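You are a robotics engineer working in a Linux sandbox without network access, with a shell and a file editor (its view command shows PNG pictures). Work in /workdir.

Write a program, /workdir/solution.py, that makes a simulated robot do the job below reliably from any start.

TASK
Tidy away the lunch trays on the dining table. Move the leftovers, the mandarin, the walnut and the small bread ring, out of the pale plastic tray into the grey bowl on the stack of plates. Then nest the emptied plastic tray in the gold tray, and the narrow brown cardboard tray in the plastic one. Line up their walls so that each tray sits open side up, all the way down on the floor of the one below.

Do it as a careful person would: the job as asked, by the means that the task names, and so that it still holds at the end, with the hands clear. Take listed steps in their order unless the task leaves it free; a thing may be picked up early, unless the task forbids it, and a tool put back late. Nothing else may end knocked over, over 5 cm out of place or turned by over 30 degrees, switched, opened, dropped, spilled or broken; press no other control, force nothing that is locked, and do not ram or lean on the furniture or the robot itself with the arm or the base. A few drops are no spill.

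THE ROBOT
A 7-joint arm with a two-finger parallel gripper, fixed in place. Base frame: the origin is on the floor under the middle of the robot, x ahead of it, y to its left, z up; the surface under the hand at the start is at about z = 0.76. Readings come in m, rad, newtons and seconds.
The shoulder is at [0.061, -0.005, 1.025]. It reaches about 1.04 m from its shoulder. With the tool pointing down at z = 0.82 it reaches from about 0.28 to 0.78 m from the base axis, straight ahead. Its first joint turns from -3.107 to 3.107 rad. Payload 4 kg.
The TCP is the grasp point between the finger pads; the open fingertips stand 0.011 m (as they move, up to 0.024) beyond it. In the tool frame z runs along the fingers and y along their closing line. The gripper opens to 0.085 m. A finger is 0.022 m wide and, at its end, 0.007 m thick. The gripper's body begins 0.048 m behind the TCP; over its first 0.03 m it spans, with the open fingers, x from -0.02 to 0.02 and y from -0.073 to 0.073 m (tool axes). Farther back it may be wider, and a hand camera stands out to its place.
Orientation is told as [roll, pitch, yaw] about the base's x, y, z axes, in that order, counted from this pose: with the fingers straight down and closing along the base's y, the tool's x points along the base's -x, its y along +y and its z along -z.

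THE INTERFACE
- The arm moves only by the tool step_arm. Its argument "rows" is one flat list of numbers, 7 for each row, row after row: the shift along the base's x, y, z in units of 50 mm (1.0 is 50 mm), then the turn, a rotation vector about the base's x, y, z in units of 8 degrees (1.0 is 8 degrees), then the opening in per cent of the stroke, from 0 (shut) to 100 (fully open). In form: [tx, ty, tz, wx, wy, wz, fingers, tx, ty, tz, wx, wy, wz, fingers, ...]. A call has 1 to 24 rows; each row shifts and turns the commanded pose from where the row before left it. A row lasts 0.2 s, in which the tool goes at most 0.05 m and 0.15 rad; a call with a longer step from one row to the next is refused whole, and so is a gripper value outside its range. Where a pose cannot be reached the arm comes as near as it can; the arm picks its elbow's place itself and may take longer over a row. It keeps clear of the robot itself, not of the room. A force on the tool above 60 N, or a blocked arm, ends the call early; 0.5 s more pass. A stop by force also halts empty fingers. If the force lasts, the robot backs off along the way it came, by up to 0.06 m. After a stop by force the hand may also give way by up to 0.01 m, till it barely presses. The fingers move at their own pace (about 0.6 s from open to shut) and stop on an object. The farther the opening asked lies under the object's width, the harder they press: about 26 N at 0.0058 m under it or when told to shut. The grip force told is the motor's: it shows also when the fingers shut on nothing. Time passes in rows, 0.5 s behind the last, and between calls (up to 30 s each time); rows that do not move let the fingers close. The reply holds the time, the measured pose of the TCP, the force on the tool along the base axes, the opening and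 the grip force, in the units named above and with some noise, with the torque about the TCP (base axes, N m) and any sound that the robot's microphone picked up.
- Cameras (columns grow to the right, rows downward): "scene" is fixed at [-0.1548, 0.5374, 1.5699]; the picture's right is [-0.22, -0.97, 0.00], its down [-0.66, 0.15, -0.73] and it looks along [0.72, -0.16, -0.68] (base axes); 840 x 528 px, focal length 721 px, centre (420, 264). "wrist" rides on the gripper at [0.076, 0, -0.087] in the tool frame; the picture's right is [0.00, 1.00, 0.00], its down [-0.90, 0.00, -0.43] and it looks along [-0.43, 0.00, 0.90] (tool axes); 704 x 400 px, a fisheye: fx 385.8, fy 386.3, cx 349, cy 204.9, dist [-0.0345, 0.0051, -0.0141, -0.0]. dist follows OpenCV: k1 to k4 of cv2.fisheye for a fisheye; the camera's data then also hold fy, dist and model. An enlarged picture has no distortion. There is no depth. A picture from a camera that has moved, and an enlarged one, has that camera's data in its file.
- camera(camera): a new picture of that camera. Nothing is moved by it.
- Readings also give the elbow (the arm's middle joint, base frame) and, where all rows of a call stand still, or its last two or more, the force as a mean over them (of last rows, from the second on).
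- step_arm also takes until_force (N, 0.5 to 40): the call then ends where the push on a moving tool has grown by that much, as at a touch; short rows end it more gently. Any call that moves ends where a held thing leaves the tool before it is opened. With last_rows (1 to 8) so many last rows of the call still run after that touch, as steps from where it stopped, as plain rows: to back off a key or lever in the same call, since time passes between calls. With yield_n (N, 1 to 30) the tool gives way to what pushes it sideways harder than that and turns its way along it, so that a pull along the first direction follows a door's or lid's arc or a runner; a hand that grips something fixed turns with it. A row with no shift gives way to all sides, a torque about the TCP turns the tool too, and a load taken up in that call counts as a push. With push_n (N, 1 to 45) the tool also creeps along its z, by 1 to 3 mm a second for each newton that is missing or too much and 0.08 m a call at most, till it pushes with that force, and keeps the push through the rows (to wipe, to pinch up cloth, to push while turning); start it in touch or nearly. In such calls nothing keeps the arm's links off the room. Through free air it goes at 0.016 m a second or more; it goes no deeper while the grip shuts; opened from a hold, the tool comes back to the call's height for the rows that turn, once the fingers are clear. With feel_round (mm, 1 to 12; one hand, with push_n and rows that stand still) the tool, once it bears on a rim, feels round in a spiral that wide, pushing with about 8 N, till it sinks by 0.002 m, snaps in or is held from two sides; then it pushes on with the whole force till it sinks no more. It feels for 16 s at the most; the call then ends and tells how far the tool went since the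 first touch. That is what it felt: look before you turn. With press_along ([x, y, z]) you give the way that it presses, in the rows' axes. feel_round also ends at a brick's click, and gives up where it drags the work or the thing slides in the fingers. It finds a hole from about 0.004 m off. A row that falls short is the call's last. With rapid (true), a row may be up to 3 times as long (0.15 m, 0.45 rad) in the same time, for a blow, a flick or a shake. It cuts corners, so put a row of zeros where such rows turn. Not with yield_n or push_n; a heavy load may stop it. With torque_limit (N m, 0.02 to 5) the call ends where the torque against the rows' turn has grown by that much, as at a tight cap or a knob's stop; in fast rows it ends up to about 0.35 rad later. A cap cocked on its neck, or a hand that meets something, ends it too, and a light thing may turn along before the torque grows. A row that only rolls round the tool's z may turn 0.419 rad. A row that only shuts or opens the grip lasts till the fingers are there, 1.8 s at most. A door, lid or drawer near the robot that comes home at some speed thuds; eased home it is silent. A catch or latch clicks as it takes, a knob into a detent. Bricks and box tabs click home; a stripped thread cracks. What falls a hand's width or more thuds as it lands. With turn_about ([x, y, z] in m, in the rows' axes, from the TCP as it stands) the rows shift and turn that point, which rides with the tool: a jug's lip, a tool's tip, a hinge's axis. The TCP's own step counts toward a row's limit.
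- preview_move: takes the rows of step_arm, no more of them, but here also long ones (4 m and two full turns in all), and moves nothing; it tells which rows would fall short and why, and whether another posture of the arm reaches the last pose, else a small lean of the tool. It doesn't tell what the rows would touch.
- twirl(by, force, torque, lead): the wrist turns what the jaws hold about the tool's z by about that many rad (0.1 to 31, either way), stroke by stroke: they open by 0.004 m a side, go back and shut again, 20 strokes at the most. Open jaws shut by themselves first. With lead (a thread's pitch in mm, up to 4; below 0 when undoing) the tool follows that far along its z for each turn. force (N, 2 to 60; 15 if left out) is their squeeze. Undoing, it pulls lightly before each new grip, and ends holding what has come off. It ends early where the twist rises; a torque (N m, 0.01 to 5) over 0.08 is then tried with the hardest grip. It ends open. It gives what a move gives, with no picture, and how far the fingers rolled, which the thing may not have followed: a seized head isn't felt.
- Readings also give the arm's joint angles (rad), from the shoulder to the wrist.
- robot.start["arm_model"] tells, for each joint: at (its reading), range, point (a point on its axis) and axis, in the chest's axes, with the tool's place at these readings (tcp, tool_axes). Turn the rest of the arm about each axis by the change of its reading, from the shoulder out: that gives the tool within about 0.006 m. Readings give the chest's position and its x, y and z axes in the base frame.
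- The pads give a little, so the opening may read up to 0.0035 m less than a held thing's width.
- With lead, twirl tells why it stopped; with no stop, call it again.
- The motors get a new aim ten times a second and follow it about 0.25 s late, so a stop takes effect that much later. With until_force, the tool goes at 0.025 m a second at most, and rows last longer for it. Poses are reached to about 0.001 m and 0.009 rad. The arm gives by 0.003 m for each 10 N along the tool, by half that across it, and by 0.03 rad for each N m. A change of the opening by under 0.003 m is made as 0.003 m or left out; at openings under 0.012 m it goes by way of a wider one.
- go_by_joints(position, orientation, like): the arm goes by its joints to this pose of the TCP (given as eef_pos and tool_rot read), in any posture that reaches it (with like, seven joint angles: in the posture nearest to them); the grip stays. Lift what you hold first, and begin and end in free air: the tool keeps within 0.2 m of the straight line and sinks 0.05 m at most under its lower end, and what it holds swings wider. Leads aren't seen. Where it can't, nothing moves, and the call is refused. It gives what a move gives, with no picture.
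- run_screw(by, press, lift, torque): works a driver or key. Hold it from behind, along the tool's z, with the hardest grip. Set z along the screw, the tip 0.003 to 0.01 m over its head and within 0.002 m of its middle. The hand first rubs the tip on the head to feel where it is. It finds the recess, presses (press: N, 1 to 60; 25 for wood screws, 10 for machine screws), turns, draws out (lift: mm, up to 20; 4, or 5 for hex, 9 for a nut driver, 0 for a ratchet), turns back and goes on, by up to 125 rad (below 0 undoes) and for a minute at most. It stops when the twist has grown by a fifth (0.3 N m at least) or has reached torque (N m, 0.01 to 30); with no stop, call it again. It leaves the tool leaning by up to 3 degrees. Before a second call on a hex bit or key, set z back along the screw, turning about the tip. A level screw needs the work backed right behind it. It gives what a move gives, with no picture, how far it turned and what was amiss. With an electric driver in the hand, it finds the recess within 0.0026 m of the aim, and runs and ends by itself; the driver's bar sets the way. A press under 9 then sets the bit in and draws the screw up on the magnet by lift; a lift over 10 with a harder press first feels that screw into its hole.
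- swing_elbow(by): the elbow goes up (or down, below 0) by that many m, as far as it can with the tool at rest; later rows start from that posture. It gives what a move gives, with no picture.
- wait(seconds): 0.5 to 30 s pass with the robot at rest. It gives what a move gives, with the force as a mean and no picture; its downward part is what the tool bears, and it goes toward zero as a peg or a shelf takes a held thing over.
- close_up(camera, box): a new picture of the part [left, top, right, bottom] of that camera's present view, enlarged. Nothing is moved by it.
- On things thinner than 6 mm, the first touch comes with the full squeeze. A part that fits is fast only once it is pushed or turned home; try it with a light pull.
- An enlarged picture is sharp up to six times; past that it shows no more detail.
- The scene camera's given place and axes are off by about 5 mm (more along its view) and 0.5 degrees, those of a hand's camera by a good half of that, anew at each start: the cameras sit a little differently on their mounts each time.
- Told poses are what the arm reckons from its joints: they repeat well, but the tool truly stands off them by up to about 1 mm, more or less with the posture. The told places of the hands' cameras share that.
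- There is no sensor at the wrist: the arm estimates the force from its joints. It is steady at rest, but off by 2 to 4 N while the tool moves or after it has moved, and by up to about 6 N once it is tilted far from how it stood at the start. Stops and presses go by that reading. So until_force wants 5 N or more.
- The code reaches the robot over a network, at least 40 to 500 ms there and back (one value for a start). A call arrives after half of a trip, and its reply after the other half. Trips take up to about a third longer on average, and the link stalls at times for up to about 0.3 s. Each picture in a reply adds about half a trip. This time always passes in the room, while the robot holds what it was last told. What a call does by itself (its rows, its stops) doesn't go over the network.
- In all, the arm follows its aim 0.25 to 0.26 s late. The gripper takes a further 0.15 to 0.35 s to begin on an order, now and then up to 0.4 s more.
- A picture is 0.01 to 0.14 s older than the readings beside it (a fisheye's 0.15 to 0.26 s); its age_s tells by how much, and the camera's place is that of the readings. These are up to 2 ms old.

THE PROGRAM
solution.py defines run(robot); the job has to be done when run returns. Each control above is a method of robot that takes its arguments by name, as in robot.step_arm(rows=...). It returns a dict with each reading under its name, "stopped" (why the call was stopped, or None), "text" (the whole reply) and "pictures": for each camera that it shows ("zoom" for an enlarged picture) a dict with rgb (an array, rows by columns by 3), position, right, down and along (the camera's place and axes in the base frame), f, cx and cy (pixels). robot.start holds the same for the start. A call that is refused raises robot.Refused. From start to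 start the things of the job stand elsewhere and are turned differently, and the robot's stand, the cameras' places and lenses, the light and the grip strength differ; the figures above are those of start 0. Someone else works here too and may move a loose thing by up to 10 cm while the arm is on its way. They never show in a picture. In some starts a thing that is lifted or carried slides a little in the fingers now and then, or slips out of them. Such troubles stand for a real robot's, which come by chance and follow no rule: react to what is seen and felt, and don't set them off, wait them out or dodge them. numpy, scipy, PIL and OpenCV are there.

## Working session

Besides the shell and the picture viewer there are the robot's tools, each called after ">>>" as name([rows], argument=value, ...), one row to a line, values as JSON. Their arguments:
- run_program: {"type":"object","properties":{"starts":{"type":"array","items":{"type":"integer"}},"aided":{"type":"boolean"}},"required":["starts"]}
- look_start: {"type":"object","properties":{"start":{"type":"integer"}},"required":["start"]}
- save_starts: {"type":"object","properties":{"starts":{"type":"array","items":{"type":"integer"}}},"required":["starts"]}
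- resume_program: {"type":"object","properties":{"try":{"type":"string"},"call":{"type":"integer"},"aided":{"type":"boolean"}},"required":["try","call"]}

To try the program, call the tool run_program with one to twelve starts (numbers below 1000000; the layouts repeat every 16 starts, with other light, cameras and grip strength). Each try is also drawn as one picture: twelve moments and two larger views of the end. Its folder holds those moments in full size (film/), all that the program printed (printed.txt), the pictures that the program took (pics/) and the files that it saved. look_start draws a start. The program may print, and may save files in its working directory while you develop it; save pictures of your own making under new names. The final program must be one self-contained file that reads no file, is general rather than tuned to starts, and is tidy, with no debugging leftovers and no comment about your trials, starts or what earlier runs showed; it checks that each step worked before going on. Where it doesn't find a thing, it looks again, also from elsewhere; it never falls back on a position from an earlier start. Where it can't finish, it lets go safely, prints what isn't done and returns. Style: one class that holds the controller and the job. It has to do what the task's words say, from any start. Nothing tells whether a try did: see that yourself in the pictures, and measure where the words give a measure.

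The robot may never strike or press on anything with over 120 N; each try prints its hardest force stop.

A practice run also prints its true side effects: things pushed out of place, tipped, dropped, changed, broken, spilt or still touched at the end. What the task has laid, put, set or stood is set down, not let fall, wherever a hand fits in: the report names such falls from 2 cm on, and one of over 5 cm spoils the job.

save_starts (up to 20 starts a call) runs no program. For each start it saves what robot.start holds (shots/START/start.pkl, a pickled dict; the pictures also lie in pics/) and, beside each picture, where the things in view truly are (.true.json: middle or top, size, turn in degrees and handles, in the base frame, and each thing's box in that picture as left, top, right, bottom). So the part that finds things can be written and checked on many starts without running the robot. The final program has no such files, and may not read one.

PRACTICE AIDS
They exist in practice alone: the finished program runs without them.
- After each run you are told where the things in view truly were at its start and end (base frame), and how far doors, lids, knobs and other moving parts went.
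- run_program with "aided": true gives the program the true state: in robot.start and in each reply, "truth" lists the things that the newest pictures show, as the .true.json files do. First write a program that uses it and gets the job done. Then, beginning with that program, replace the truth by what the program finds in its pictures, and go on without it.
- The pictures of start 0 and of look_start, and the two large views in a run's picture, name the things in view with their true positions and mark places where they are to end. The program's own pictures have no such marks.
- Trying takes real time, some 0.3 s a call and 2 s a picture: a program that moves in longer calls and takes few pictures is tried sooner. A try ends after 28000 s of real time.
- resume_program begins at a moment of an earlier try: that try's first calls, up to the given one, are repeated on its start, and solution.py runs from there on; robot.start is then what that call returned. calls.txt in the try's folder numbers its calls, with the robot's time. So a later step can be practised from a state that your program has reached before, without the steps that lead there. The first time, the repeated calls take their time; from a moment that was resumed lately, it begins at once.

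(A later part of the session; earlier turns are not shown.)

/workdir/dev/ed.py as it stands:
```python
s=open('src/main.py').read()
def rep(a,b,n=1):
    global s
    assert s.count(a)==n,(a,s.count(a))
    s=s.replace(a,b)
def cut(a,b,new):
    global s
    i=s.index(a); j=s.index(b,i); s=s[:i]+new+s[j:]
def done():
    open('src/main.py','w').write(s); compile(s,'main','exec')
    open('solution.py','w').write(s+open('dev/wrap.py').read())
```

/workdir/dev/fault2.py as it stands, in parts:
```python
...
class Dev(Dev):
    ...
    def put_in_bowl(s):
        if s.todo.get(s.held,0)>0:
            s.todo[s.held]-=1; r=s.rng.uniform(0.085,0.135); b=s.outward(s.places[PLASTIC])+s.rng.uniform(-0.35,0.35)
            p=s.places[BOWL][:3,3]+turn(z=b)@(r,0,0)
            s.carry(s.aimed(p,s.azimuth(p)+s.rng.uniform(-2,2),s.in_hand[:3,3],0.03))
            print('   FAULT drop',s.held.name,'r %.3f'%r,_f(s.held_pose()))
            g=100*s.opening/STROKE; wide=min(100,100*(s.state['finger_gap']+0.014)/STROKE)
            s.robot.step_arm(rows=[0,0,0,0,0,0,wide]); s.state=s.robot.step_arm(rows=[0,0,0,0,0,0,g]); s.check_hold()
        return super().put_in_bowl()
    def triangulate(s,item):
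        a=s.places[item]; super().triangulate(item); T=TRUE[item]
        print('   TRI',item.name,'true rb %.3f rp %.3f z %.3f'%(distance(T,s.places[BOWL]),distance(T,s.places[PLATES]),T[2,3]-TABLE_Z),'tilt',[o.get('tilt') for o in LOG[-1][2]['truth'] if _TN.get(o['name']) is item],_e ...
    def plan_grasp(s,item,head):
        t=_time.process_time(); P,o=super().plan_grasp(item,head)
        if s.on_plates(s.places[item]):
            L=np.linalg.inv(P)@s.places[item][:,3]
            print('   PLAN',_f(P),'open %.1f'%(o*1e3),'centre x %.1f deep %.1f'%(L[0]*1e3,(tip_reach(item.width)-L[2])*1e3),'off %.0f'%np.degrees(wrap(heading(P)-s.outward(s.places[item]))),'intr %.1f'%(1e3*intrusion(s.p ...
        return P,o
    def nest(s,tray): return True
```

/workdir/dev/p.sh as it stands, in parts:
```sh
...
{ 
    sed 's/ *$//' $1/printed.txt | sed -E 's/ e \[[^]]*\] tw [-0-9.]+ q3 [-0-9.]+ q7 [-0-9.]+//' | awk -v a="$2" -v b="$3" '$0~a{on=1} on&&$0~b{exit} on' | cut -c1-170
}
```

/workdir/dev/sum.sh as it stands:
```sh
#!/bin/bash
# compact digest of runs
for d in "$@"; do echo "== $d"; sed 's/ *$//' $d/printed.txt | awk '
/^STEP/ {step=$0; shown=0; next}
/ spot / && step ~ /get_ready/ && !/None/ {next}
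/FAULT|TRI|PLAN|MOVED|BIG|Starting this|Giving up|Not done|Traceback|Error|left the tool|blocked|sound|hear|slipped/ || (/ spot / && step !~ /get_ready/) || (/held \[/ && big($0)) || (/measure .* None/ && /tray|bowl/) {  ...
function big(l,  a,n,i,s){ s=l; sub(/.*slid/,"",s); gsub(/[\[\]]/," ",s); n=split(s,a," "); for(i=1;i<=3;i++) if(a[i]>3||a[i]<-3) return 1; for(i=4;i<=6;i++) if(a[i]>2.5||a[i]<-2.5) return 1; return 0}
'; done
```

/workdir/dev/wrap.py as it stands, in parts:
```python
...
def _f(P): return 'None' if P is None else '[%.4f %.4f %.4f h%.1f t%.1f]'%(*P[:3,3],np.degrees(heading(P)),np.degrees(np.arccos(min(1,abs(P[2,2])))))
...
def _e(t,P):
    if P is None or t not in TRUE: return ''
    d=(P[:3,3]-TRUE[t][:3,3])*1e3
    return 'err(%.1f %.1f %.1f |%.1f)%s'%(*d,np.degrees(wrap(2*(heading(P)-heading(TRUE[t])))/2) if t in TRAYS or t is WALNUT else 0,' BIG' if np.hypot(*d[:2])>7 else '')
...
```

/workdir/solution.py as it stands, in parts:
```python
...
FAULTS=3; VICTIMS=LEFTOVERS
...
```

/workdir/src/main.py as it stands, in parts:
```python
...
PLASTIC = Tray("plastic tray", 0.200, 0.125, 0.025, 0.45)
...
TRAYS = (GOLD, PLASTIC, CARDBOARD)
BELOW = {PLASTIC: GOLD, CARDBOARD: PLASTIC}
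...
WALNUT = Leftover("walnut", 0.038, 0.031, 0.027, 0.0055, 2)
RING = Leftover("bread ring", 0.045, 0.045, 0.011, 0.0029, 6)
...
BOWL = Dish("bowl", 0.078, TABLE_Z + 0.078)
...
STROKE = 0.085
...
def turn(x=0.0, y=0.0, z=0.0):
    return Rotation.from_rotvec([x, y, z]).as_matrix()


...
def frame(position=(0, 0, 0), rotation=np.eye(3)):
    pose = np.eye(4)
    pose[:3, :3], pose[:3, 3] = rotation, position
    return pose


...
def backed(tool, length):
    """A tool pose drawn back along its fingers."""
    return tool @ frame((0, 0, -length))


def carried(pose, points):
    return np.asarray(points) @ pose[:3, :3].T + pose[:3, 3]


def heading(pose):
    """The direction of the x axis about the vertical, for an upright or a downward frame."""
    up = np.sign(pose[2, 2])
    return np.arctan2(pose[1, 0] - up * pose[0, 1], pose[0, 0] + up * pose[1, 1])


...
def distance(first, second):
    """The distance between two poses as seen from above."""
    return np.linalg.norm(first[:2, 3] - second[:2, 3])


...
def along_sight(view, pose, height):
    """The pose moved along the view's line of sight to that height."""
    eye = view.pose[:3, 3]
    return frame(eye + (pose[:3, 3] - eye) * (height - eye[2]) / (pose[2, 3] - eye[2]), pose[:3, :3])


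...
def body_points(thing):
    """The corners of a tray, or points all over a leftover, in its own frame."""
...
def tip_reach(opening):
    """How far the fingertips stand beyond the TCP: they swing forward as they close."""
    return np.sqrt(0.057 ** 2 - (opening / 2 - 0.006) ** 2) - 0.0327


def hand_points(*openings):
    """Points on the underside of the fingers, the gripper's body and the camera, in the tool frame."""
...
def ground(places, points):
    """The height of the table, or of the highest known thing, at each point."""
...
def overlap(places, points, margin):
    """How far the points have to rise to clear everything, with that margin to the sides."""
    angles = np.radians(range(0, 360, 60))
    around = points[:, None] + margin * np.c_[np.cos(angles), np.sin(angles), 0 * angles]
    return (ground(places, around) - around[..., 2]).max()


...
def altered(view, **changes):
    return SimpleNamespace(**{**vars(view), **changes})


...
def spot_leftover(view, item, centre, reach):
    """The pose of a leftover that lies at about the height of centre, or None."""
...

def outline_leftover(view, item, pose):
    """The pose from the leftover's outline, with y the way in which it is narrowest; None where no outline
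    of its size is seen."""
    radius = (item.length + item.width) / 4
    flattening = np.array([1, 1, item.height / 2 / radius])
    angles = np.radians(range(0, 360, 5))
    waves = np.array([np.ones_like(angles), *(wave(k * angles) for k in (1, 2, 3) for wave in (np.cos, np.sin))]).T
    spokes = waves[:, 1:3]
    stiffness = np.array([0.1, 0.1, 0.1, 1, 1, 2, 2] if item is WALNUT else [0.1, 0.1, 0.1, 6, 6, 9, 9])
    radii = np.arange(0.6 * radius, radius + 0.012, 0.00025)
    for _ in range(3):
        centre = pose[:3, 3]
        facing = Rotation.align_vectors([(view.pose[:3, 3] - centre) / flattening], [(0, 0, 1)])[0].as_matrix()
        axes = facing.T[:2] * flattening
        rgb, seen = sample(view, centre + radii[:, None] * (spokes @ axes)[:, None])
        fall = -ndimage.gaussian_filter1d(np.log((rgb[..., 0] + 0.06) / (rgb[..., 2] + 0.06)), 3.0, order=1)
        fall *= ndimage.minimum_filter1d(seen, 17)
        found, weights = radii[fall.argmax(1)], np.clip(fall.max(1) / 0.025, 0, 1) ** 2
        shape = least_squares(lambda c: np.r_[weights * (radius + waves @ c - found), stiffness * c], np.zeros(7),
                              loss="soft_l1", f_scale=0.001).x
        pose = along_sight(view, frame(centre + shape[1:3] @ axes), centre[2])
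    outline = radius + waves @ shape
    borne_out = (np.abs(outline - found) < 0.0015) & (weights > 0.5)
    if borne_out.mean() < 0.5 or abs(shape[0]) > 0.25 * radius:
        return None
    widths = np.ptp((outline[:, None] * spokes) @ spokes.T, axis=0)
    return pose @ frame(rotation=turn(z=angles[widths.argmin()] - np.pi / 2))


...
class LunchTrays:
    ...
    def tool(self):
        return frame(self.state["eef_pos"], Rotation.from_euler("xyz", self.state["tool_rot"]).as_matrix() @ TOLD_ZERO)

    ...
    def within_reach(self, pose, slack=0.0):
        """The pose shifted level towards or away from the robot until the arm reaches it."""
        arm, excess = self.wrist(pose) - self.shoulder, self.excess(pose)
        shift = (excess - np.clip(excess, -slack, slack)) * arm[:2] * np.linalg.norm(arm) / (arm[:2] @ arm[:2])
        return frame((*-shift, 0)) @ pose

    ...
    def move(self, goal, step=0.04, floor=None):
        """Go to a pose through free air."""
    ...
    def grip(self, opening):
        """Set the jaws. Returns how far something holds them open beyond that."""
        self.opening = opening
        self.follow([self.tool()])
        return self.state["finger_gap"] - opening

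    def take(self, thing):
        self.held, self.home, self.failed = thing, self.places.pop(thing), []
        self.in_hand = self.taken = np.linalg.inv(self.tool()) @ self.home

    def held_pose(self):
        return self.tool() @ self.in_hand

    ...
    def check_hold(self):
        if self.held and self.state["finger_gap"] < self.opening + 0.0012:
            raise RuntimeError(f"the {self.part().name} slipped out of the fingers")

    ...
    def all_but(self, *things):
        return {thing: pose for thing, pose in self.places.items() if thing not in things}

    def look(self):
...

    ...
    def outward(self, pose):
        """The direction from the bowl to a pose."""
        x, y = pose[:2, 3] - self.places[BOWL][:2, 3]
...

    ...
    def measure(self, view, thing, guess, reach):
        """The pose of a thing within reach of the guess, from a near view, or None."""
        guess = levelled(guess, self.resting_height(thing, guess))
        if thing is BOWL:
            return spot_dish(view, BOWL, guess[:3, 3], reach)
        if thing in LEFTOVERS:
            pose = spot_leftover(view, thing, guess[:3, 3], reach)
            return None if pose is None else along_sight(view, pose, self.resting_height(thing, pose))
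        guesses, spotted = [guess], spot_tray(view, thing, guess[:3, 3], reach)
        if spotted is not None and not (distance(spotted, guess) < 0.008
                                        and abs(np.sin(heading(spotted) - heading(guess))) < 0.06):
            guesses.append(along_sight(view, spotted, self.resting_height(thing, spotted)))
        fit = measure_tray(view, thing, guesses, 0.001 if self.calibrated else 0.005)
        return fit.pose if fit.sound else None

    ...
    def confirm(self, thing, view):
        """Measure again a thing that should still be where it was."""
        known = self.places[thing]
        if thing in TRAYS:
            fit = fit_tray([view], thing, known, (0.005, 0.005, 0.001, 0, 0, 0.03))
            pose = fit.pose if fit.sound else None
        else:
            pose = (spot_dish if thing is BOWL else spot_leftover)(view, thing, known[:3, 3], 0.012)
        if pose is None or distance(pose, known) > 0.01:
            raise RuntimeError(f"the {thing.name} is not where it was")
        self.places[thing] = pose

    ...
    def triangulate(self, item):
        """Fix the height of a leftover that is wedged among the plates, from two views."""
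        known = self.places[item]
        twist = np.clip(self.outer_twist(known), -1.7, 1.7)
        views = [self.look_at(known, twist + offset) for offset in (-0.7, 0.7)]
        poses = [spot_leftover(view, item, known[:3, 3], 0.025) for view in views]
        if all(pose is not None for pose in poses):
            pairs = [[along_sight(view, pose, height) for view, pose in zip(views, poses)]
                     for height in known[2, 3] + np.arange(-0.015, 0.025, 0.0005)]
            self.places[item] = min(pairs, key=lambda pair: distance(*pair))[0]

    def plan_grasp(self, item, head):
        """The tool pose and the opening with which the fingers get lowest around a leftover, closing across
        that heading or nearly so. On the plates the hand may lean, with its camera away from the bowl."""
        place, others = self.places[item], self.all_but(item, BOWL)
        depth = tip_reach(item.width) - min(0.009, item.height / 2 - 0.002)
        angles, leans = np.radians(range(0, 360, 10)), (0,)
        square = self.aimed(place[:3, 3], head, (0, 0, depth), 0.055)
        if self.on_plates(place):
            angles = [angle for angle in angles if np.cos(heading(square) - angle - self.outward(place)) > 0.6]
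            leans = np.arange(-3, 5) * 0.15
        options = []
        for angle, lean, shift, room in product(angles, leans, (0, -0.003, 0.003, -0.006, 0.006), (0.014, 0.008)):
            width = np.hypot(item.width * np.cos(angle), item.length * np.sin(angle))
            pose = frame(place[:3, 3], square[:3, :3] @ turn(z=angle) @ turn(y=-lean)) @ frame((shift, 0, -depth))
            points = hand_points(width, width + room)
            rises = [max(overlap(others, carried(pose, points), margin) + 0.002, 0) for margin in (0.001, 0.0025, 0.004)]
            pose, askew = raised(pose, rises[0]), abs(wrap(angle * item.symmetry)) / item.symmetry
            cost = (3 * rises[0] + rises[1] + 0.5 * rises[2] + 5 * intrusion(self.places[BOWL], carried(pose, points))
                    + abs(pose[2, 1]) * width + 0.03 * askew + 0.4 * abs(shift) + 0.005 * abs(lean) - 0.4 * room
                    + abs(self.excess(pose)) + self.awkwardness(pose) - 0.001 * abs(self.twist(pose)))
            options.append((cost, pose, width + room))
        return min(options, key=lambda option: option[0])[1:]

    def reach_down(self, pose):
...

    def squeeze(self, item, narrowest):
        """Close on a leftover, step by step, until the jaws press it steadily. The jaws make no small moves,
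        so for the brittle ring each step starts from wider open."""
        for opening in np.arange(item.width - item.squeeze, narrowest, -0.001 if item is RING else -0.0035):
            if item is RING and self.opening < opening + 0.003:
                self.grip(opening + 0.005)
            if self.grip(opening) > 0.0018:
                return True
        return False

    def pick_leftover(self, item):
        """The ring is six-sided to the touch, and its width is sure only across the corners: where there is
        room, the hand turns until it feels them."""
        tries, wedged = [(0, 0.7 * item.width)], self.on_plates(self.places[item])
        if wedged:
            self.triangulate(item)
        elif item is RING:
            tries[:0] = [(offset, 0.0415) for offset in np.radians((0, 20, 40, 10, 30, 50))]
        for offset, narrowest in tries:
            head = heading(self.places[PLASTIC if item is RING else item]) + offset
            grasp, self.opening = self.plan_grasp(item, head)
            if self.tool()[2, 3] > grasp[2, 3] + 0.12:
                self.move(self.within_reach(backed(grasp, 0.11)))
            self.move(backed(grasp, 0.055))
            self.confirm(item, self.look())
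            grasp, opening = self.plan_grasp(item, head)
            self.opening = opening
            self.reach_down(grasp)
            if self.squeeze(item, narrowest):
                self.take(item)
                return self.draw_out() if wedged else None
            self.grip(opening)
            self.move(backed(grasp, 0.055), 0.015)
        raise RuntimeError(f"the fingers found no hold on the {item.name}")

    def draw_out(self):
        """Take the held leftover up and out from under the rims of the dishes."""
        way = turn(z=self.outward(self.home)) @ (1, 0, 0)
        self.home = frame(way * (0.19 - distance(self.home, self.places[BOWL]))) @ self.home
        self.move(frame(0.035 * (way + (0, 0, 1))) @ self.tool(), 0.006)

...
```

```bash
cd /workdir && python3 - <<'E'
exec(open('dev/ed.py').read())
rep('''def outline_leftover(view, item, pose):''','''def sight_leftover(view, item, centre, reach):
    """Like spot_leftover, but the ring may also lie aslant, as it does where it leans on something."""
    pose = spot_leftover(view, item, centre, reach)
    for bearing in np.radians(range(0, 360, 60)) if item is RING else ():
        if pose is None:
            plane = frame(centre, turn(z=bearing) @ turn(y=0.55))
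            pose = spot_leftover(altered(view, pose=np.linalg.inv(plane) @ view.pose), item, np.zeros(3), min(reach, 0.06))
            pose = None if pose is None else along_sight(view, frame(carried(plane, pose[:3, 3])), centre[2])
    return pose


def outline_leftover(view, item, pose):''')
rep('''            pose = spot_leftover(view, thing, guess[:3, 3], reach)''','''            pose = sight_leftover(view, thing, guess[:3, 3], reach)''')
rep('''(spot_dish if thing is BOWL else spot_leftover)''','''(spot_dish if thing is BOWL else sight_leftover)''')
rep('''poses = [spot_leftover(view, item, known[:3, 3], 0.025) for view in views]''','''poses = [sight_leftover(view, item, known[:3, 3], 0.025) for view in views]''')
rep('''"""Fix the height of a leftover that is wedged among the plates, from two views."""''','''"""Fix the height of a leftover that lies on uneven ground, from two views."""''')
rep('''            leans = np.arange(-3, 5) * 0.15
''','''            leans, clearance = np.arange(-3, 5) * 0.15, 0.001
''')
rep('''        angles, leans = np.radians(range(0, 360, 10)), (0,)
''','''        angles, leans, clearance = np.radians(range(0, 360, 10)), (0,), 0.002
''')
rep('''            points = hand_points(width, width + room)
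            rises = [max(overlap(others, carried(pose, points), margin) + 0.002, 0) for margin in (0.001, 0.0025, 0.004)]
''','''            points = hand_points(0.75 * width, width, width + room)
            rises = [max(overlap(others, carried(pose, points), margin) + clearance, 0)
                     for margin in (0.001, 0.0025, 0.004)]
''')
cut('''    def squeeze(self''','''    def draw_out(self''','''    def squeeze(self, item, narrowest):
        """Close on a leftover that lies between the pads, step by step, until they press it steadily. The jaws
        make no small moves, so for the brittle ring each step starts from wider open."""
        x, _, z = carried(np.linalg.inv(self.tool()), self.places[item][:3, 3])
        if abs(x) > 0.009 or z > tip_reach(item.width) - 0.001:
            return False
        for opening in np.arange(item.width - item.squeeze, narrowest, -0.001 if item is RING else -0.0035):
            if item is RING and self.opening < opening + 0.003:
                self.grip(opening + 0.005)
            if self.grip(opening) > 0.0018:
                return True
        return False

    def pick_leftover(self, item):
        """The ring is six-sided to the touch, and its width is sure only across the corners: where it lies
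        free, the hand turns until it feels them."""
        place = self.places[item]
        on_plates, head = self.on_plates(place), heading(self.places[PLASTIC] if item is RING else place)
        tries = [(self.outward(place) if on_plates and item is not WALNUT else head, 0.7 * item.width)]
        if on_plates or np.ptp(ground(self.all_but(item), carried(place, body_points(item)))) > 0.008:
            self.triangulate(item)
        elif item is RING:
            tries[:0] = [(head + offset, 0.0415) for offset in np.radians((0, 20, 40, 10, 30, 50))]
        for head, narrowest in tries:
            grasp, self.opening = self.plan_grasp(item, head)
            if self.tool()[2, 3] > grasp[2, 3] + 0.12:
                self.move(self.within_reach(backed(grasp, 0.11)))
            self.move(backed(grasp, 0.055))
            if not on_plates:
                self.confirm(item, self.look())
                grasp, self.opening = self.plan_grasp(item, head if item is RING else heading(self.places[item]))
            opening = self.opening
            self.reach_down(grasp)
            if self.squeeze(item, narrowest):
                self.take(item)
                return self.draw_out() if on_plates else None
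            self.grip(opening)
            self.move(backed(grasp, 0.055), 0.015)
        raise RuntimeError(f"the fingers found no hold on the {item.name}")

''')
done()
E
python3 - <<'E'
s=open('/workdir/dev/fault2.py').read()
s=s.replace("r=s.rng.uniform(0.085,0.135)","r=s.rng.uniform(*RADII[s.todo[s.held]%len(RADII)])").replace("s.rng.uniform(-0.35,0.35)","s.rng.uniform(-0.035,0.035)/r")
s=s.replace("if s.on_plates(s.places[item]):","if s.todo.get(item,FAULTS)<FAULTS:")
s=s.replace("    def nest(s,tray): return True\n","""    def nest(s,tray): return True
    def clear_leftover(s,item): return True if item in SKIP else super().clear_leftover(item)
""")
open('/workdir/dev/fault2.py','w').write(s)
E
(cat src/main.py dev/wrap.py; echo "FAULTS=4; VICTIMS=(RING,); SKIP=(); RADII=((0.083,0.10),(0.10,0.125),(0.125,0.16),(0.28,0.305))"; cat dev/fault2.py) > solution.py; python3 -c "compile(open('solution.py').read(),'s','exec')"
```

```text
(no output)
```

>>> run_program(starts=[38,41,0,12], aided=true)

```text
start 38: the program ran to its end; ended at 368 s after 199 calls; force stops 0; side effects: none; picture: runs/022_start38/film.png
truly, at the start (base frame, m): mandarin middle [0.621, -0.099, 0.785], turned 180.0 degrees; laid bowl top [0.618, 0.191, 0.778], turned -180.0 degrees; walnut middle [0.576, -0.219, 0.777], turned 180.0 degrees; hard bread ring middle [0.6, -0.16, 0.769], turned -180.0 degrees; fridge egg tray middle [0.6, -0.16, 0.772], turned -180.0 degrees; key tray top [0.432, -0.41, 0.764], turned -114.0 degrees; egg tray middle [0.307, -0.084, 0.771], turned 74.0 degrees; fridge egg tray top [0.6, -0.16, 0.764], turned -180.0 degrees
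truly, at the end (base frame, m): mandarin middle [0.641, 0.201, 0.799], turned 165.0 degrees; laid bowl top [0.619, 0.192, 0.778], turned -179.0 degrees; walnut middle [0.592, 0.209, 0.792], turned -176.0 degrees; hard bread ring middle [0.605, 0.17, 0.793], turned -35.0 degrees; fridge egg tray middle [0.6, -0.158, 0.773], turned 180.0 degrees; key tray top [0.432, -0.41, 0.764], turned -114.0 degrees; egg tray middle [0.307, -0.084, 0.771], turned 74.0 degrees; fridge egg tray top [0.6, -0.158, 0.764], turned 180.0 degrees; soup bowl middle [0.619, 0.192, 0.805], turned -179.0 degrees; side plate middle [0.622, 0.181, 0.778], turned 180.0 degrees; dinner plate middle [0.624, 0.179, 0.775], turned 180.0 degrees; round place mat middle [0.622, 0.183, 0.762], turned 180.0 degrees; pleated napkin middle [0.808, -0.108, 0.829], turned 143.0 degrees; pleated napkin middle [0.795, -0.154, 0.829], turned -172.0 degrees; pleated napkin middle [0.894, -0.096, 0.829], turned 53.0 degrees

start 41: the program ran to its end; ended at 412 s after 243 calls; force stops 0; side effects: none; picture: runs/022_start41/film.png
truly, at the start (base frame, m): mandarin middle [0.509, 0.44, 0.785], turned -135.0 degrees; laid bowl top [0.302, 0.643, 0.778], turned -135.0 degrees; walnut middle [0.562, 0.323, 0.777], turned -135.0 degrees; hard bread ring middle [0.537, 0.382, 0.769], turned -135.0 degrees; fridge egg tray middle [0.537, 0.382, 0.772], turned -135.0 degrees; key tray top [0.689, 0.182, 0.764], turned -39.0 degrees; egg tray middle [0.39, 0.225, 0.771], turned -123.0 degrees; fridge egg tray top [0.537, 0.382, 0.764], turned -135.0 degrees
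truly, at the end (base frame, m): mandarin middle [0.309, 0.669, 0.8], turned 22.0 degrees; laid bowl top [0.299, 0.643, 0.778], turned -138.0 degrees; walnut middle [0.271, 0.628, 0.791], turned -125.0 degrees; hard bread ring middle [0.311, 0.613, 0.788], turned 143.0 degrees; fridge egg tray middle [0.537, 0.382, 0.773], turned -135.0 degrees; egg tray middle [0.39, 0.225, 0.771], turned -123.0 degrees; fridge egg tray top [0.537, 0.382, 0.764], turned -135.0 degrees; soup bowl middle [0.299, 0.643, 0.805], turned -138.0 degrees; side plate middle [0.312, 0.638, 0.778], turned -135.0 degrees; dinner plate middle [0.315, 0.638, 0.775], turned -135.0 degrees; round place mat middle [0.31, 0.64, 0.762], turned -135.0 degrees; pleated napkin middle [0.647, 0.566, 0.829], turned -172.0 degrees

start 0: the program ran to its end; ended at 383 s after 234 calls; force stops 0; side effects: none; picture: runs/022_start0/film.png
truly, at the start (base frame, m): mandarin middle [0.58, 0.44, 0.785], turned -135.0 degrees; laid bowl top [0.373, 0.643, 0.778], turned -135.0 degrees; walnut middle [0.633, 0.323, 0.777], turned -135.0 degrees; hard bread ring middle [0.608, 0.382, 0.769], turned -135.0 degrees; fridge egg tray middle [0.608, 0.382, 0.772], turned -135.0 degrees; key tray top [0.747, 0.187, 0.764], turned -55.0 degrees; egg tray middle [0.378, 0.219, 0.771], turned -111.0 degrees; fridge egg tray top [0.608, 0.382, 0.764], turned -135.0 degrees; key tray middle [0.747, 0.187, 0.77], turned -55.0 degrees
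truly, at the end (base frame, m): mandarin middle [0.381, 0.673, 0.801], turned 22.0 degrees; laid bowl top [0.372, 0.644, 0.778], turned -135.0 degrees; walnut middle [0.346, 0.634, 0.791], turned -128.0 degrees; hard bread ring middle [0.384, 0.614, 0.788], turned -130.0 degrees; fridge egg tray middle [0.608, 0.382, 0.773], turned -135.0 degrees; key tray top [0.747, 0.187, 0.764], turned -55.0 degrees; egg tray middle [0.378, 0.219, 0.771], turned -111.0 degrees; fridge egg tray top [0.608, 0.382, 0.764], turned -135.0 degrees; soup bowl middle [0.372, 0.644, 0.805], turned -135.0 degrees; side plate middle [0.382, 0.639, 0.778], turned -135.0 degrees; dinner plate middle [0.385, 0.639, 0.775], turned -135.0 degrees; round place mat middle [0.381, 0.64, 0.762], turned -135.0 degrees; pleated napkin middle [0.718, 0.566, 0.829], turned -172.0 degrees; pleated napkin middle [0.741, 0.524, 0.829], turned -127.0 degrees; pleated napkin middle [0.771, 0.635, 0.829], turned 98.0 degrees

start 12: the program ran to its end; ended at 405 s after 246 calls; force stops 0; side effects: sushka broken; picture: runs/022_start12/film.png
truly, at the start (base frame, m): mandarin middle [0.509, 0.511, 0.785], turned -135.0 degrees; laid bowl top [0.302, 0.714, 0.778], turned -135.0 degrees; walnut middle [0.562, 0.394, 0.777], turned -135.0 degrees; hard bread ring middle [0.537, 0.453, 0.769], turned -135.0 degrees; fridge egg tray middle [0.537, 0.453, 0.772], turned -135.0 degrees; key tray top [0.467, 0.15, 0.764], turned 28.0 degrees; egg tray middle [0.318, 0.352, 0.771], turned 137.0 degrees; fridge egg tray top [0.537, 0.453, 0.764], turned -135.0 degrees; key tray middle [0.467, 0.15, 0.77], turned 28.0 degrees
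truly, at the end (base frame, m): mandarin middle [0.304, 0.749, 0.802], turned 19.0 degrees; laid bowl top [0.298, 0.718, 0.778], turned -135.0 degrees; walnut middle [0.272, 0.704, 0.791], turned -118.0 degrees; hard bread ring middle [-115.165, -129.35, -59.996], turned -134.0 degrees; fridge egg tray middle [0.536, 0.454, 0.773], turned -135.0 degrees; key tray top [0.467, 0.15, 0.764], turned 28.0 degrees; egg tray middle [0.318, 0.352, 0.771], turned 137.0 degrees; fridge egg tray top [0.536, 0.454, 0.764], turned -135.0 degrees; key tray middle [0.467, 0.15, 0.77], turned 28.0 degrees
```

```bash
cd /workdir && dev/sum.sh runs/022_start38 runs/022_start41 runs/022_start0 | cut -c1-160; dev/sum.sh runs/022_start12 | cut -c1-160 | head -30; grep -B14 crash runs/022_start12/printed.txt | sed -E 's/ tw [-0-9.]+ q3 [-0-9.]+ q7 [-0-9.]+//' | cut -c1-170
```

```text
== runs/022_start38
STEP clear_leftover bread ring t=98.0
   FAULT drop bread ring r 0.295 [0.5721 -0.0991 0.8100 h-168.0 t0.6]
Starting this step again: the bread ring slipped out of the fingers.
   PLAN [0.5766 -0.1024 0.7901 h-30.0 t0.0] open 53.0 centre x -6.0 deep 1.9 off 69 intr 0.0 0.5s
   PLAN [0.5763 -0.1027 0.7901 h-30.0 t0.0] open 53.0 centre x -6.0 deep 1.9 off 69 intr 0.0 0.5s
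   PLAN [0.5711 -0.0997 0.7915 h-0.0 t0.0] open 53.0 centre x 0.0 deep 0.5 off 99 intr 0.0 0.5s
   PLAN [0.5759 -0.1037 0.7901 h140.0 t0.0] open 53.0 centre x 6.0 deep 1.9 off -121 intr 0.0 0.5s
   PLAN [0.5759 -0.1037 0.7901 h-40.0 t0.0] open 53.0 centre x -6.0 deep 1.9 off 59 intr 0.0 0.5s
   PLAN [0.5645 -0.1009 0.7915 h10.0 t0.0] open 53.0 centre x 6.0 deep 0.5 off 109 intr 0.0 0.5s
Starting this step again: the fingers met something on their way down.
   PLAN [0.5755 -0.1036 0.7899 h-40.1 t0.0] open 53.0 centre x -6.0 deep 1.9 off 59 intr 0.0 0.5s
   PLAN [0.5751 -0.1037 0.7899 h-40.1 t0.0] open 53.0 centre x -6.0 deep 1.9 off 59 intr 0.0 0.5s
   PLAN [0.5705 -0.0998 0.7899 h-0.1 t0.0] open 53.0 centre x 0.0 deep 1.9 off 99 intr 0.0 0.5s
   PLAN [0.5765 -0.1017 0.7899 h-10.1 t0.0] open 53.0 centre x -6.0 deep 1.9 off 89 intr 0.0 0.5s
   FAULT drop bread ring r 0.146 [0.6078 0.0460 0.8487 h50.2 t0.3]
Starting this step again: the bread ring slipped out of the fingers.
   TRI bread ring true rb 0.136 rp 0.126 z 0.025 tilt [33] err(2.3 4.0 -5.5 |0.0) -> err(1.3 0.0 2.0 |0.0)
   PLAN [0.6116 0.0640 0.8036 h-92.5 t25.8] open 59.0 centre x -0.0 deep 3.5 off 0 intr 0.0 1.2s
   FAULT drop bread ring r 0.114 [0.6210 0.0782 0.8588 h-159.4 t26.0]
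Starting this step again: the bread ring slipped out of the fingers.
   measure bread ring [0.6180 0.0800 0.7735 h-5.0 t0.0] err(1.0 7.0 -14.5 |0.0) BIG
   TRI bread ring true rb 0.118 rp 0.108 z 0.028 tilt [52] err(1.0 7.0 -14.5 |0.0) BIG -> err(1.3 0.6 3.5 |0.0)
   PLAN [0.6183 0.0656 0.8085 h-90.5 t25.8] open 59.0 centre x 0.2 deep 3.0 off -0 intr 0.0 1.2s
   FAULT drop bread ring r 0.096 [0.6377 0.0965 0.8600 h130.8 t25.7]
Starting this step again: the bread ring slipped out of the fingers.
   measure bread ring [0.6289 0.1112 0.7775 h-20.0 t0.0] err(-1.1 9.2 -17.5 |0.0) BIG
   TRI bread ring true rb 0.090 rp 0.079 z 0.035 tilt [44] err(-1.1 9.2 -17.5 |0.0) BIG -> err(0.7 2.5 2.0 |0.0)
   PLAN [0.6307 0.1045 0.8154 h-82.2 t0.0] open 59.0 centre x 0.0 deep 3.5 off -1 intr 0.0 1.2s
== runs/022_start41
STEP clear_leftover bread ring t=98.7
   FAULT drop bread ring r 0.298 [0.5103 0.4307 0.8097 h178.5 t0.4]
Starting this step again: the bread ring slipped out of the fingers.
   PLAN [0.5110 0.4298 0.7896 h-105.0 t0.0] open 59.0 centre x 0.0 deep 2.1 off -60 intr 0.0 0.5s
   PLAN [0.5116 0.4310 0.7896 h-105.0 t0.0] open 59.0 centre x 0.0 deep 2.1 off -60 intr 0.0 0.4s
   PLAN [0.5116 0.4310 0.7896 h-85.0 t0.0] open 59.0 centre x 0.0 deep 2.1 off -40 intr 0.0 0.5s
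   PLAN [0.5122 0.4313 0.7896 h-85.0 t0.0] open 59.0 centre x -0.0 deep 2.1 off -40 intr 0.0 0.5s
   PLAN [0.5122 0.4313 0.7896 h-5.0 t0.0] open 59.0 centre x 0.0 deep 2.1 off 40 intr 0.0 0.5s
   PLAN [0.5114 0.4306 0.7896 h-5.0 t0.0] open 59.0 centre x 0.0 deep 2.1 off 40 intr 0.0 0.5s
   FAULT drop bread ring r 0.155 [0.4071 0.5304 0.8424 h57.3 t0.2]
Starting this step again: the bread ring slipped out of the fingers.
   TRI bread ring true rb 0.164 rp 0.154 z 0.020 tilt [36] err(-4.2 3.7 -10.5 |0.0) -> err(-0.4 -0.7 2.0 |0.0)
   PLAN [0.4208 0.5252 0.8004 h-44.1 t0.0] open 59.0 centre x -3.0 deep 3.5 off 0 intr 0.0 1.2s
   FAULT drop bread ring r 0.113 [0.3952 0.5795 0.8589 h174.1 t0.6]
Starting this step again: the bread ring slipped out of the fingers.
   TRI bread ring true rb 0.116 rp 0.105 z 0.031 tilt [46] err(-1.8 -0.4 0.2 |0.0) -> err(-0.2 -0.7 2.2 |0.0)
   PLAN [0.3948 0.5677 0.8122 h-38.4 t17.2] open 59.0 centre x 3.2 deep 2.9 off -0 intr 0.0 1.2s
   FAULT drop bread ring r 0.095 [0.3685 0.5738 0.8593 h118.7 t17.4]
Starting this step again: the bread ring slipped out of the fingers.
   TRI bread ring true rb 0.093 rp 0.082 z 0.027 tilt [154] err(-2.6 1.2 -9.5 |0.0) -> err(0.5 -1.2 1.0 |0.0)
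   PLAN [0.3576 0.5745 0.8064 h-50.6 t0.0] open 59.0 centre x 6.0 deep 3.5 off -1 intr 0.0 1.2s
   mv t=306.3 n4 [0.3805 0.5474 0.8789 h-50.9 t0.1] e [-0.6 -0.2  0.2] tw -1.94 q3 0.10 q7 -1.88 F [0.2, -0.7, 1.3] ask 37.1 gap 37.2/0.0 stopped in row 4: the 
Starting this step again: the bread ring slipped out of the fingers.
   TRI bread ring true rb 0.138 rp 0.125 z 0.026 tilt [143] err(-1.4 3.5 -8.0 |0.0) -> err(0.5 -0.4 3.5 |0.0)
   PLAN [0.3859 0.5417 0.8070 h-48.9 t17.2] open 59.0 centre x 0.0 deep 3.5 off 0 intr 0.0 1.1s
   mv t=356.0 n30 [0.3116 0.6152 0.8779 h114.9 t0.0] e [ 64.3 -69.5  -0.1] tw -1.01 q3 -0.05 q7 -1.12 F [0.8, 0.3, 0.2] ask 36.1 gap 35.7/0.1 stopped in row 12:
Starting this step again: the bread ring slipped out of the fingers.
   TRI bread ring true rb 0.136 rp 0.123 z 0.024 tilt [145] err(-0.2 2.9 -7.4 |0.0) -> err(2.0 -1.1 3.6 |0.0)
   PLAN [0.3874 0.5487 0.8042 h-46.0 t25.8] open 59.0 centre x 0.0 deep 3.5 off 0 intr 0.0 1.2s
== runs/022_start0
STEP clear_leftover bread ring t=95.4
   FAULT drop bread ring r 0.287 [0.5483 0.4176 0.8113 h-38.2 t0.3]
Starting this step again: the bread ring slipped out of the fingers.
   PLAN [0.5482 0.4181 0.7903 h134.4 t0.0] open 59.0 centre x -0.0 deep 2.1 off -174 intr 0.0 0.4s
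   PLAN [0.5477 0.4178 0.7903 h134.4 t0.0] open 59.0 centre x 0.0 deep 2.1 off -174 intr 0.0 0.4s
Starting this step again: the fingers met something on their way down.
   PLAN [0.5472 0.4177 0.7895 h-45.4 t0.0] open 59.0 centre x 0.0 deep 2.1 off 7 intr 0.0 0.5s
   PLAN [0.5490 0.4202 0.7895 h-45.4 t0.0] open 59.0 centre x 0.0 deep 2.1 off 6 intr 0.0 0.5s
   FAULT drop bread ring r 0.144 [0.4532 0.5258 0.8505 h120.6 t0.5]
Starting this step again: the bread ring slipped out of the fingers.
   TRI bread ring true rb 0.133 rp 0.122 z 0.023 tilt [31] err(0.6 1.7 -2.8 |0.0) -> err(1.3 0.2 0.7 |0.0)
   PLAN [0.4488 0.5393 0.8045 h-54.1 t25.8] open 59.0 centre x -6.7 deep 2.0 off 0 intr 0.0 1.2s
   FAULT drop bread ring r 0.122 [0.4454 0.5485 0.8609 h39.9 t26.1]
Starting this step again: the bread ring slipped out of the fingers.
   TRI bread ring true rb 0.121 rp 0.111 z 0.028 tilt [53] err(-0.7 4.7 0.8 |0.0) -> err(-0.1 1.8 1.3 |0.0)
   PLAN [0.4471 0.5526 0.8086 h-49.9 t17.2] open 59.0 centre x -6.0 deep 3.5 off 1 intr 0.0 1.3s
   FAULT drop bread ring r 0.086 [0.4356 0.5883 0.8583 h94.1 t17.5]
Starting this step again: the bread ring slipped out of the fingers.
   TRI bread ring true rb 0.103 rp 0.092 z 0.029 tilt [144] err(0.8 2.6 -6.2 |0.0) -> err(0.6 0.8 -0.7 |0.0)
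   PLAN [0.4485 0.5795 0.8122 h-40.1 t8.6] open 59.0 centre x -0.8 deep -2.1 off 1 intr 0.0 1.3s
Starting this step again: the fingers found no hold on the bread ring.
   TRI bread ring true rb 0.101 rp 0.092 z 0.029 tilt [144] err(-1.8 2.8 -5.6 |0.0) -> err(-0.8 2.4 -4.1 |0.0)
   PLAN [0.4425 0.5849 0.8096 h-40.0 t8.6] open 59.0 centre x 4.9 deep -3.8 off -0 intr 0.0 1.3s
Starting this step again: the fingers found no hold on the bread ring.
   TRI bread ring true rb 0.103 rp 0.093 z 0.029 tilt [144] err(1.1 2.2 -3.4 |0.0) -> err(1.1 0.2 1.1 |0.0)
   PLAN [0.4526 0.5762 0.8130 h-39.8 t8.6] open 59.0 centre x -6.6 deep -0.3 off 1 intr 0.0 1.2s
Starting this step again: the fingers found no hold on the bread ring.
   TRI bread ring true rb 0.101 rp 0.091 z 0.029 tilt [144] err(-2.1 2.4 -6.5 |0.0) -> err(2.5 -1.0 4.5 |0.0)
   PLAN [0.4515 0.5770 0.8133 h-39.9 t0.0] open 59.0 centre x 0.0 deep 2.1 off -0 intr 0.0 1.2s
== runs/022_start12
STEP clear_leftover bread ring t=106.7
   FAULT drop bread ring r 0.302 [0.4768 0.4683 0.8099 h161.0 t0.2]
Starting this step again: the bread ring slipped out of the fingers.
   PLAN [0.4829 0.4703 0.7906 h-165.2 t0.0] open 59.0 centre x 6.0 deep 2.1 off -111 intr 0.0 0.5s
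   PLAN [0.4843 0.4701 0.7906 h-165.2 t0.0] open 59.0 centre x 6.0 deep 2.1 off -111 intr 0.0 0.5s
   PLAN [0.4785 0.4686 0.7906 h34.8 t0.0] open 59.0 centre x 0.0 deep 2.1 off 89 intr 0.0 0.5s
   PLAN [0.4808 0.4725 0.7906 h34.8 t0.0] open 59.0 centre x -6.0 deep 2.1 off 89 intr 0.0 0.5s
   FAULT drop bread ring r 0.159 [0.3908 0.5820 0.8381 h87.2 t0.5]
Starting this step again: the bread ring slipped out of the fingers.
   TRI bread ring true rb 0.164 rp 0.154 z 0.020 tilt [36] err(-4.0 5.5 -10.5 |0.0) -> err(-1.6 2.5 0.5 |0.0)
   PLAN [0.3937 0.5724 0.7989 h-56.8 t0.0] open 59.0 centre x -6.0 deep 3.5 off -0 intr 0.0 1.1s
   FAULT drop bread ring r 0.113 [0.3902 0.6412 0.8595 h80.2 t5.5]
Starting this step again: the bread ring slipped out of the fingers.
   TRI bread ring true rb 0.099 rp 0.099 z 0.028 tilt [35] err(-1.8 2.5 -3.5 |0.0) -> err(0.0 -1.2 1.5 |0.0)
   PLAN [0.3733 0.6388 0.8079 h-82.6 t36.3] open 59.0 centre x 6.0 deep 3.5 off -39 intr 0.4 1.2s
   mv t=268.4 n1 [0.3726 0.6393 0.8074 h-82.6 t36.4] e [ 0.9 -0.6  1.6] tw -2.39 q3 -0.16 q7 -1.72 F [-1.6, -1.5, -2.3] ask 39.1 gap 39.0/0.1 stopped in row 1: 
Starting this step again: the fingers found no hold on the bread ring.
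   MOVED walnut [0.2800 0.7070 0.7930 h-120.0 t0.0] -> [0.2720 0.7040 0.7910 h-118.0 t0.0]
   MOVED bread ring [0.3730 0.6460 0.7880 h-135.0 t0.0] -> [-115.1650 -129.3500 -59.9960 h-134.0 t0.0]
   spot bread ring None
   spot bread ring None
   spot bread ring None
   spot bread ring None
   spot bread ring None
   spot bread ring None
   spot bread ring None
   spot bread ring None
   spot bread ring None
   spot bread ring None
   mv t=249.3 n15 [0.3872 0.6332 0.9549 h7.3 t6.9] e [ 0.2 -0.  -0.1] F [-1.5, -0.2, -1.5] ask 85.0 gap 85.1/0.2  
   look 30
   TRI bread ring true rb 0.099 rp 0.099 z 0.028 tilt [35] err(-1.8 2.5 -3.5 |0.0) -> err(0.0 -1.2 1.5 |0.0)
   PLAN [0.3733 0.6388 0.8079 h-82.6 t36.3] open 59.0 centre x 6.0 deep 3.5 off -39 intr 0.4 1.2s
   mv t=254.8 n18 [0.3793 0.5739 0.8965 h-82.6 t36.3] e [ 0.9 -0.4  0.6] F [-3.1, 1.2, -0.9] ask 59.0 gap 59.2/0.2  
   mv t=255.7 n2 [0.3763 0.6064 0.8522 h-82.6 t36.3] e [-0.   0.8 -0.3] F [-1.2, -0.3, -0.7] ask 59.0 gap 59.2/0.0  
   mv t=256.7 n2 [0.3747 0.6241 0.8280 h-82.6 t36.3] e [-0.2 -0.9 -0.2] F [-2.0, 1.2, -1.5] ask 59.0 gap 59.2/0.1  
   mv t=259.2 n10 [0.3733 0.6388 0.8079 h-82.6 t36.3] e [-0.4 -0.5  0.2] F [-0.1, -2.0, 0.3] ask 59.0 gap 58.9/0.0  
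   mv t=260.6 n1 [0.3729 0.6383 0.8081 h-82.6 t36.4] e [-0.1  0.1  0.1] F [-0.8, -0.7, 0.0] ask 42.1 gap 41.9/0.0  
   mv t=261.8 n1 [0.3728 0.6384 0.8082 h-82.6 t36.4] e [ 0.  -0.1 -0.1] F [-0.8, -0.8, -0.2] ask 46.1 gap 46.1/0.1  
   mv t=262.7 n1 [0.3728 0.6383 0.8081 h-82.6 t36.4] e [0.3 0.  0.2] F [-0.9, -1.2, -0.5] ask 41.1 gap 41.3/0.2  
   mv t=263.7 n1 [0.3731 0.6383 0.8083 h-82.6 t36.4] e [ 0.   0.2 -1.2] F [-1.8, -0.8, 0.3] ask 45.1 gap 45.1/0.1  
   mv t=264.8 n1 [0.3731 0.6385 0.8071 h-82.6 t36.3] e [ 0.2 -0.3  1.4] F [-1.4, -1.7, -0.3] ask 40.1 gap 40.6/1.4  
   mv t=266.1 n1 [0.3733 0.6382 0.8085 h-82.6 t36.4] e [-0.7  1.1 -1.1] F [-2.2, -1.6, -0.9] ask 44.1 gap 44.5/0.1  
   mv t=268.4 n1 [0.3726 0.6393 0.8074 h-82.6 t36.4] e [ 0.9 -0.6  1.6] F [-1.6, -1.5, -2.3] ask 39.1 gap 39.0/0.1 stopped in row 1: the held thing left the tool; the com
```

```bash
cd /workdir && python3 - <<'E'
exec(open('dev/ed.py').read())
rep('''self.outward(place)) > 0.6]''','''self.outward(place)) > 0.96]''')
rep('''z > tip_reach(item.width) - 0.001:''','''z > tip_reach(item.width):''')
done()
E
cat > dev/fault3.py <<'E'

# ======== tray drops near the seat (dev only)
ATTEMPTS=8
class Dev(Dev):
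    def __init__(s,robot):
        super().__init__(robot); s.rng=np.random.default_rng(int(robot.start['pictures']['scene']['rgb'].sum())%100000); s.todo={t:FAULTS for t in VICTIMS}
    def follow(s,path,**o):
        if s.held in TRAYS and len(path)>=6 and not o and s.todo.get(s.held,0)>0 and distance(path[-1],s.tool())>0.004:
            s.todo[s.held]-=1; goal=s.places[BELOW[s.held]]; d=np.array([distance(p@s.in_hand,goal) for p in path])
            want=s.rng.uniform(*SPAN); k=int(np.argmin(abs(d-want)))+1
            super().follow(path[:k])
            if d.max()<want: s.move(frame((*(turn(z=s.rng.uniform(0,6.3))@(want,0,0))[:2],0))@s.tool()@frame(rotation=turn(z=s.rng.uniform(-0.3,0.3))),0.2)
            print('   FAULT drop',s.held.name,'dist %.3f'%distance(s.held_pose(),goal),_f(s.held_pose()))
            g=100*s.opening/STROKE; wide=min(100,100*(s.state['finger_gap']+0.014)/STROKE)
            s.robot.step_arm(rows=[0,0,0,0,0,0,wide]); s.state=s.robot.step_arm(rows=[0,0,0,0,0,0,g]); s.check_hold()
        return super().follow(path,**o)
    def plan_pinch(s,tray):
        r=super().plan_pinch(tray); P=s.places[tray]
        print('   PLAN',tray.name,_f(P),_e(tray,P),'pinch',np.round(r[0][:3,3]*1e3),'open',r[1],r[2]); return r
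E
(cat src/main.py dev/wrap.py; echo "FAULTS=3; VICTIMS=(PLASTIC,CARDBOARD); SPAN=(0.0,0.13)"; cat dev/fault3.py) > solution.py; python3 -c "compile(open('solution.py').read(),'s','exec')"
```

```text
(no output)
```

>>> run_program(starts=[41,38,12,5], aided=true)

```text
start 41: the program ran to its end; ended at 336 s after 214 calls; force stops 0; side effects: none; picture: runs/023_start41/film.png
truly, at the start (base frame, m): mandarin middle [0.509, 0.44, 0.785], turned -135.0 degrees; laid bowl top [0.302, 0.643, 0.778], turned -135.0 degrees; walnut middle [0.562, 0.323, 0.777], turned -135.0 degrees; hard bread ring middle [0.537, 0.382, 0.769], turned -135.0 degrees; fridge egg tray middle [0.537, 0.382, 0.772], turned -135.0 degrees; key tray top [0.689, 0.182, 0.764], turned -39.0 degrees; egg tray middle [0.39, 0.225, 0.771], turned -123.0 degrees; fridge egg tray top [0.537, 0.382, 0.764], turned -135.0 degrees
truly, at the end (base frame, m): mandarin middle [0.313, 0.668, 0.8], turned 30.0 degrees; laid bowl top [0.302, 0.643, 0.778], turned -135.0 degrees; walnut middle [0.276, 0.63, 0.791], turned -127.0 degrees; hard bread ring middle [0.313, 0.615, 0.787], turned -90.0 degrees; fridge egg tray middle [0.688, 0.183, 0.777], turned -129.0 degrees; key tray top [0.688, 0.18, 0.764], turned -40.0 degrees; egg tray middle [0.689, 0.183, 0.779], turned 141.0 degrees; fridge egg tray top [0.688, 0.183, 0.768], turned -129.0 degrees; key tray middle [0.688, 0.18, 0.77], turned -40.0 degrees; pleated napkin middle [0.717, 0.513, 0.829], turned -82.0 degrees; pleated napkin middle [0.671, 0.524, 0.829], turned -127.0 degrees; pleated napkin middle [0.758, 0.537, 0.829], turned -37.0 degrees; reed diffuser middle [0.842, 0.502, 0.885], turned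 -135.0 degrees; pleated napkin middle [0.647, 0.566, 0.829], turned -172.0 degrees; napkin stand middle [0.708, 0.574, 0.857], turned -127.0 degrees; pleated napkin middle [0.769, 0.583, 0.829], turned 8.0 degrees

start 38: the program ran to its end; ended at 272 s after 168 calls; force stops 0; side effects: none; picture: runs/023_start38/film.png
truly, at the start (base frame, m): mandarin middle [0.621, -0.099, 0.785], turned 180.0 degrees; laid bowl top [0.618, 0.191, 0.778], turned -180.0 degrees; walnut middle [0.576, -0.219, 0.777], turned 180.0 degrees; hard bread ring middle [0.6, -0.16, 0.769], turned -180.0 degrees; fridge egg tray middle [0.6, -0.16, 0.772], turned -180.0 degrees; key tray top [0.432, -0.41, 0.764], turned -114.0 degrees; egg tray middle [0.307, -0.084, 0.771], turned 74.0 degrees; fridge egg tray top [0.6, -0.16, 0.764], turned -180.0 degrees
truly, at the end (base frame, m): mandarin middle [0.641, 0.199, 0.799], turned 164.0 degrees; laid bowl top [0.618, 0.191, 0.778], turned 180.0 degrees; walnut middle [0.587, 0.203, 0.791], turned -178.0 degrees; hard bread ring middle [0.602, 0.158, 0.789], turned -148.0 degrees; fridge egg tray middle [0.433, -0.414, 0.777], turned 156.0 degrees; key tray top [0.432, -0.41, 0.764], turned -114.0 degrees; egg tray middle [0.434, -0.414, 0.779], turned 66.0 degrees; fridge egg tray top [0.433, -0.414, 0.768], turned 156.0 degrees; key tray middle [0.432, -0.41, 0.77], turned -114.0 degrees

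start 12: the program ran to its end; ended at 265 s after 166 calls; force stops 0; side effects: none; picture: runs/023_start12/film.png
truly, at the start (base frame, m): mandarin middle [0.509, 0.511, 0.785], turned -135.0 degrees; laid bowl top [0.302, 0.714, 0.778], turned -135.0 degrees; walnut middle [0.562, 0.394, 0.777], turned -135.0 degrees; hard bread ring middle [0.537, 0.453, 0.769], turned -135.0 degrees; fridge egg tray middle [0.537, 0.453, 0.772], turned -135.0 degrees; key tray top [0.467, 0.15, 0.764], turned 28.0 degrees; egg tray middle [0.318, 0.352, 0.771], turned 137.0 degrees; fridge egg tray top [0.537, 0.453, 0.764], turned -135.0 degrees; key tray middle [0.467, 0.15, 0.77], turned 28.0 degrees
truly, at the end (base frame, m): mandarin middle [0.31, 0.742, 0.801], turned 31.0 degrees; laid bowl top [0.302, 0.714, 0.778], turned -135.0 degrees; walnut middle [0.276, 0.701, 0.791], turned -119.0 degrees; hard bread ring middle [0.314, 0.69, 0.786], turned 146.0 degrees; fridge egg tray middle [0.473, 0.149, 0.776], turned 118.0 degrees; key tray top [0.467, 0.15, 0.764], turned 28.0 degrees; egg tray middle [0.473, 0.148, 0.779], turned 28.0 degrees; fridge egg tray top [0.473, 0.149, 0.768], turned 118.0 degrees; key tray middle [0.467, 0.15, 0.77], turned 28.0 degrees

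start 5: the program ran to its end; ended at 247 s after 149 calls; force stops 0; side effects: none; picture: runs/023_start5/film.png
truly, at the start (base frame, m): mandarin middle [0.509, 0.44, 0.785], turned -135.0 degrees; laid bowl top [0.302, 0.643, 0.778], turned -135.0 degrees; walnut middle [0.562, 0.323, 0.777], turned -135.0 degrees; hard bread ring middle [0.537, 0.382, 0.769], turned -135.0 degrees; fridge egg tray middle [0.537, 0.382, 0.772], turned -135.0 degrees; key tray top [0.72, 0.219, 0.764], turned -51.0 degrees; egg tray middle [0.303, 0.257, 0.771], turned -64.0 degrees; fridge egg tray top [0.537, 0.382, 0.764], turned -135.0 degrees
truly, at the end (base frame, m): mandarin middle [0.309, 0.664, 0.799], turned 25.0 degrees; walnut middle [0.273, 0.629, 0.791], turned -124.0 degrees; fridge egg tray middle [0.724, 0.215, 0.776], turned -141.0 degrees; key tray top [0.721, 0.219, 0.764], turned -51.0 degrees; egg tray middle [0.724, 0.216, 0.779], turned -51.0 degrees; fridge egg tray top [0.724, 0.215, 0.768], turned -141.0 degrees; key tray middle [0.721, 0.219, 0.77], turned -51.0 degrees; pleated napkin middle [0.717, 0.513, 0.829], turned -82.0 degrees; reed diffuser middle [0.842, 0.502, 0.885], turned -135.0 degrees; pleated napkin middle [0.671, 0.524, 0.829], turned -127.0 degrees; pleated napkin middle [0.758, 0.537, 0.829], turned -37.0 degrees; pleated napkin middle [0.647, 0.566, 0.829], turned -172.0 degrees; napkin stand middle [0.708, 0.574, 0.857], turned -127.0 degrees; pleated napkin middle [0.769, 0.583, 0.829], turned 8.0 degrees
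```

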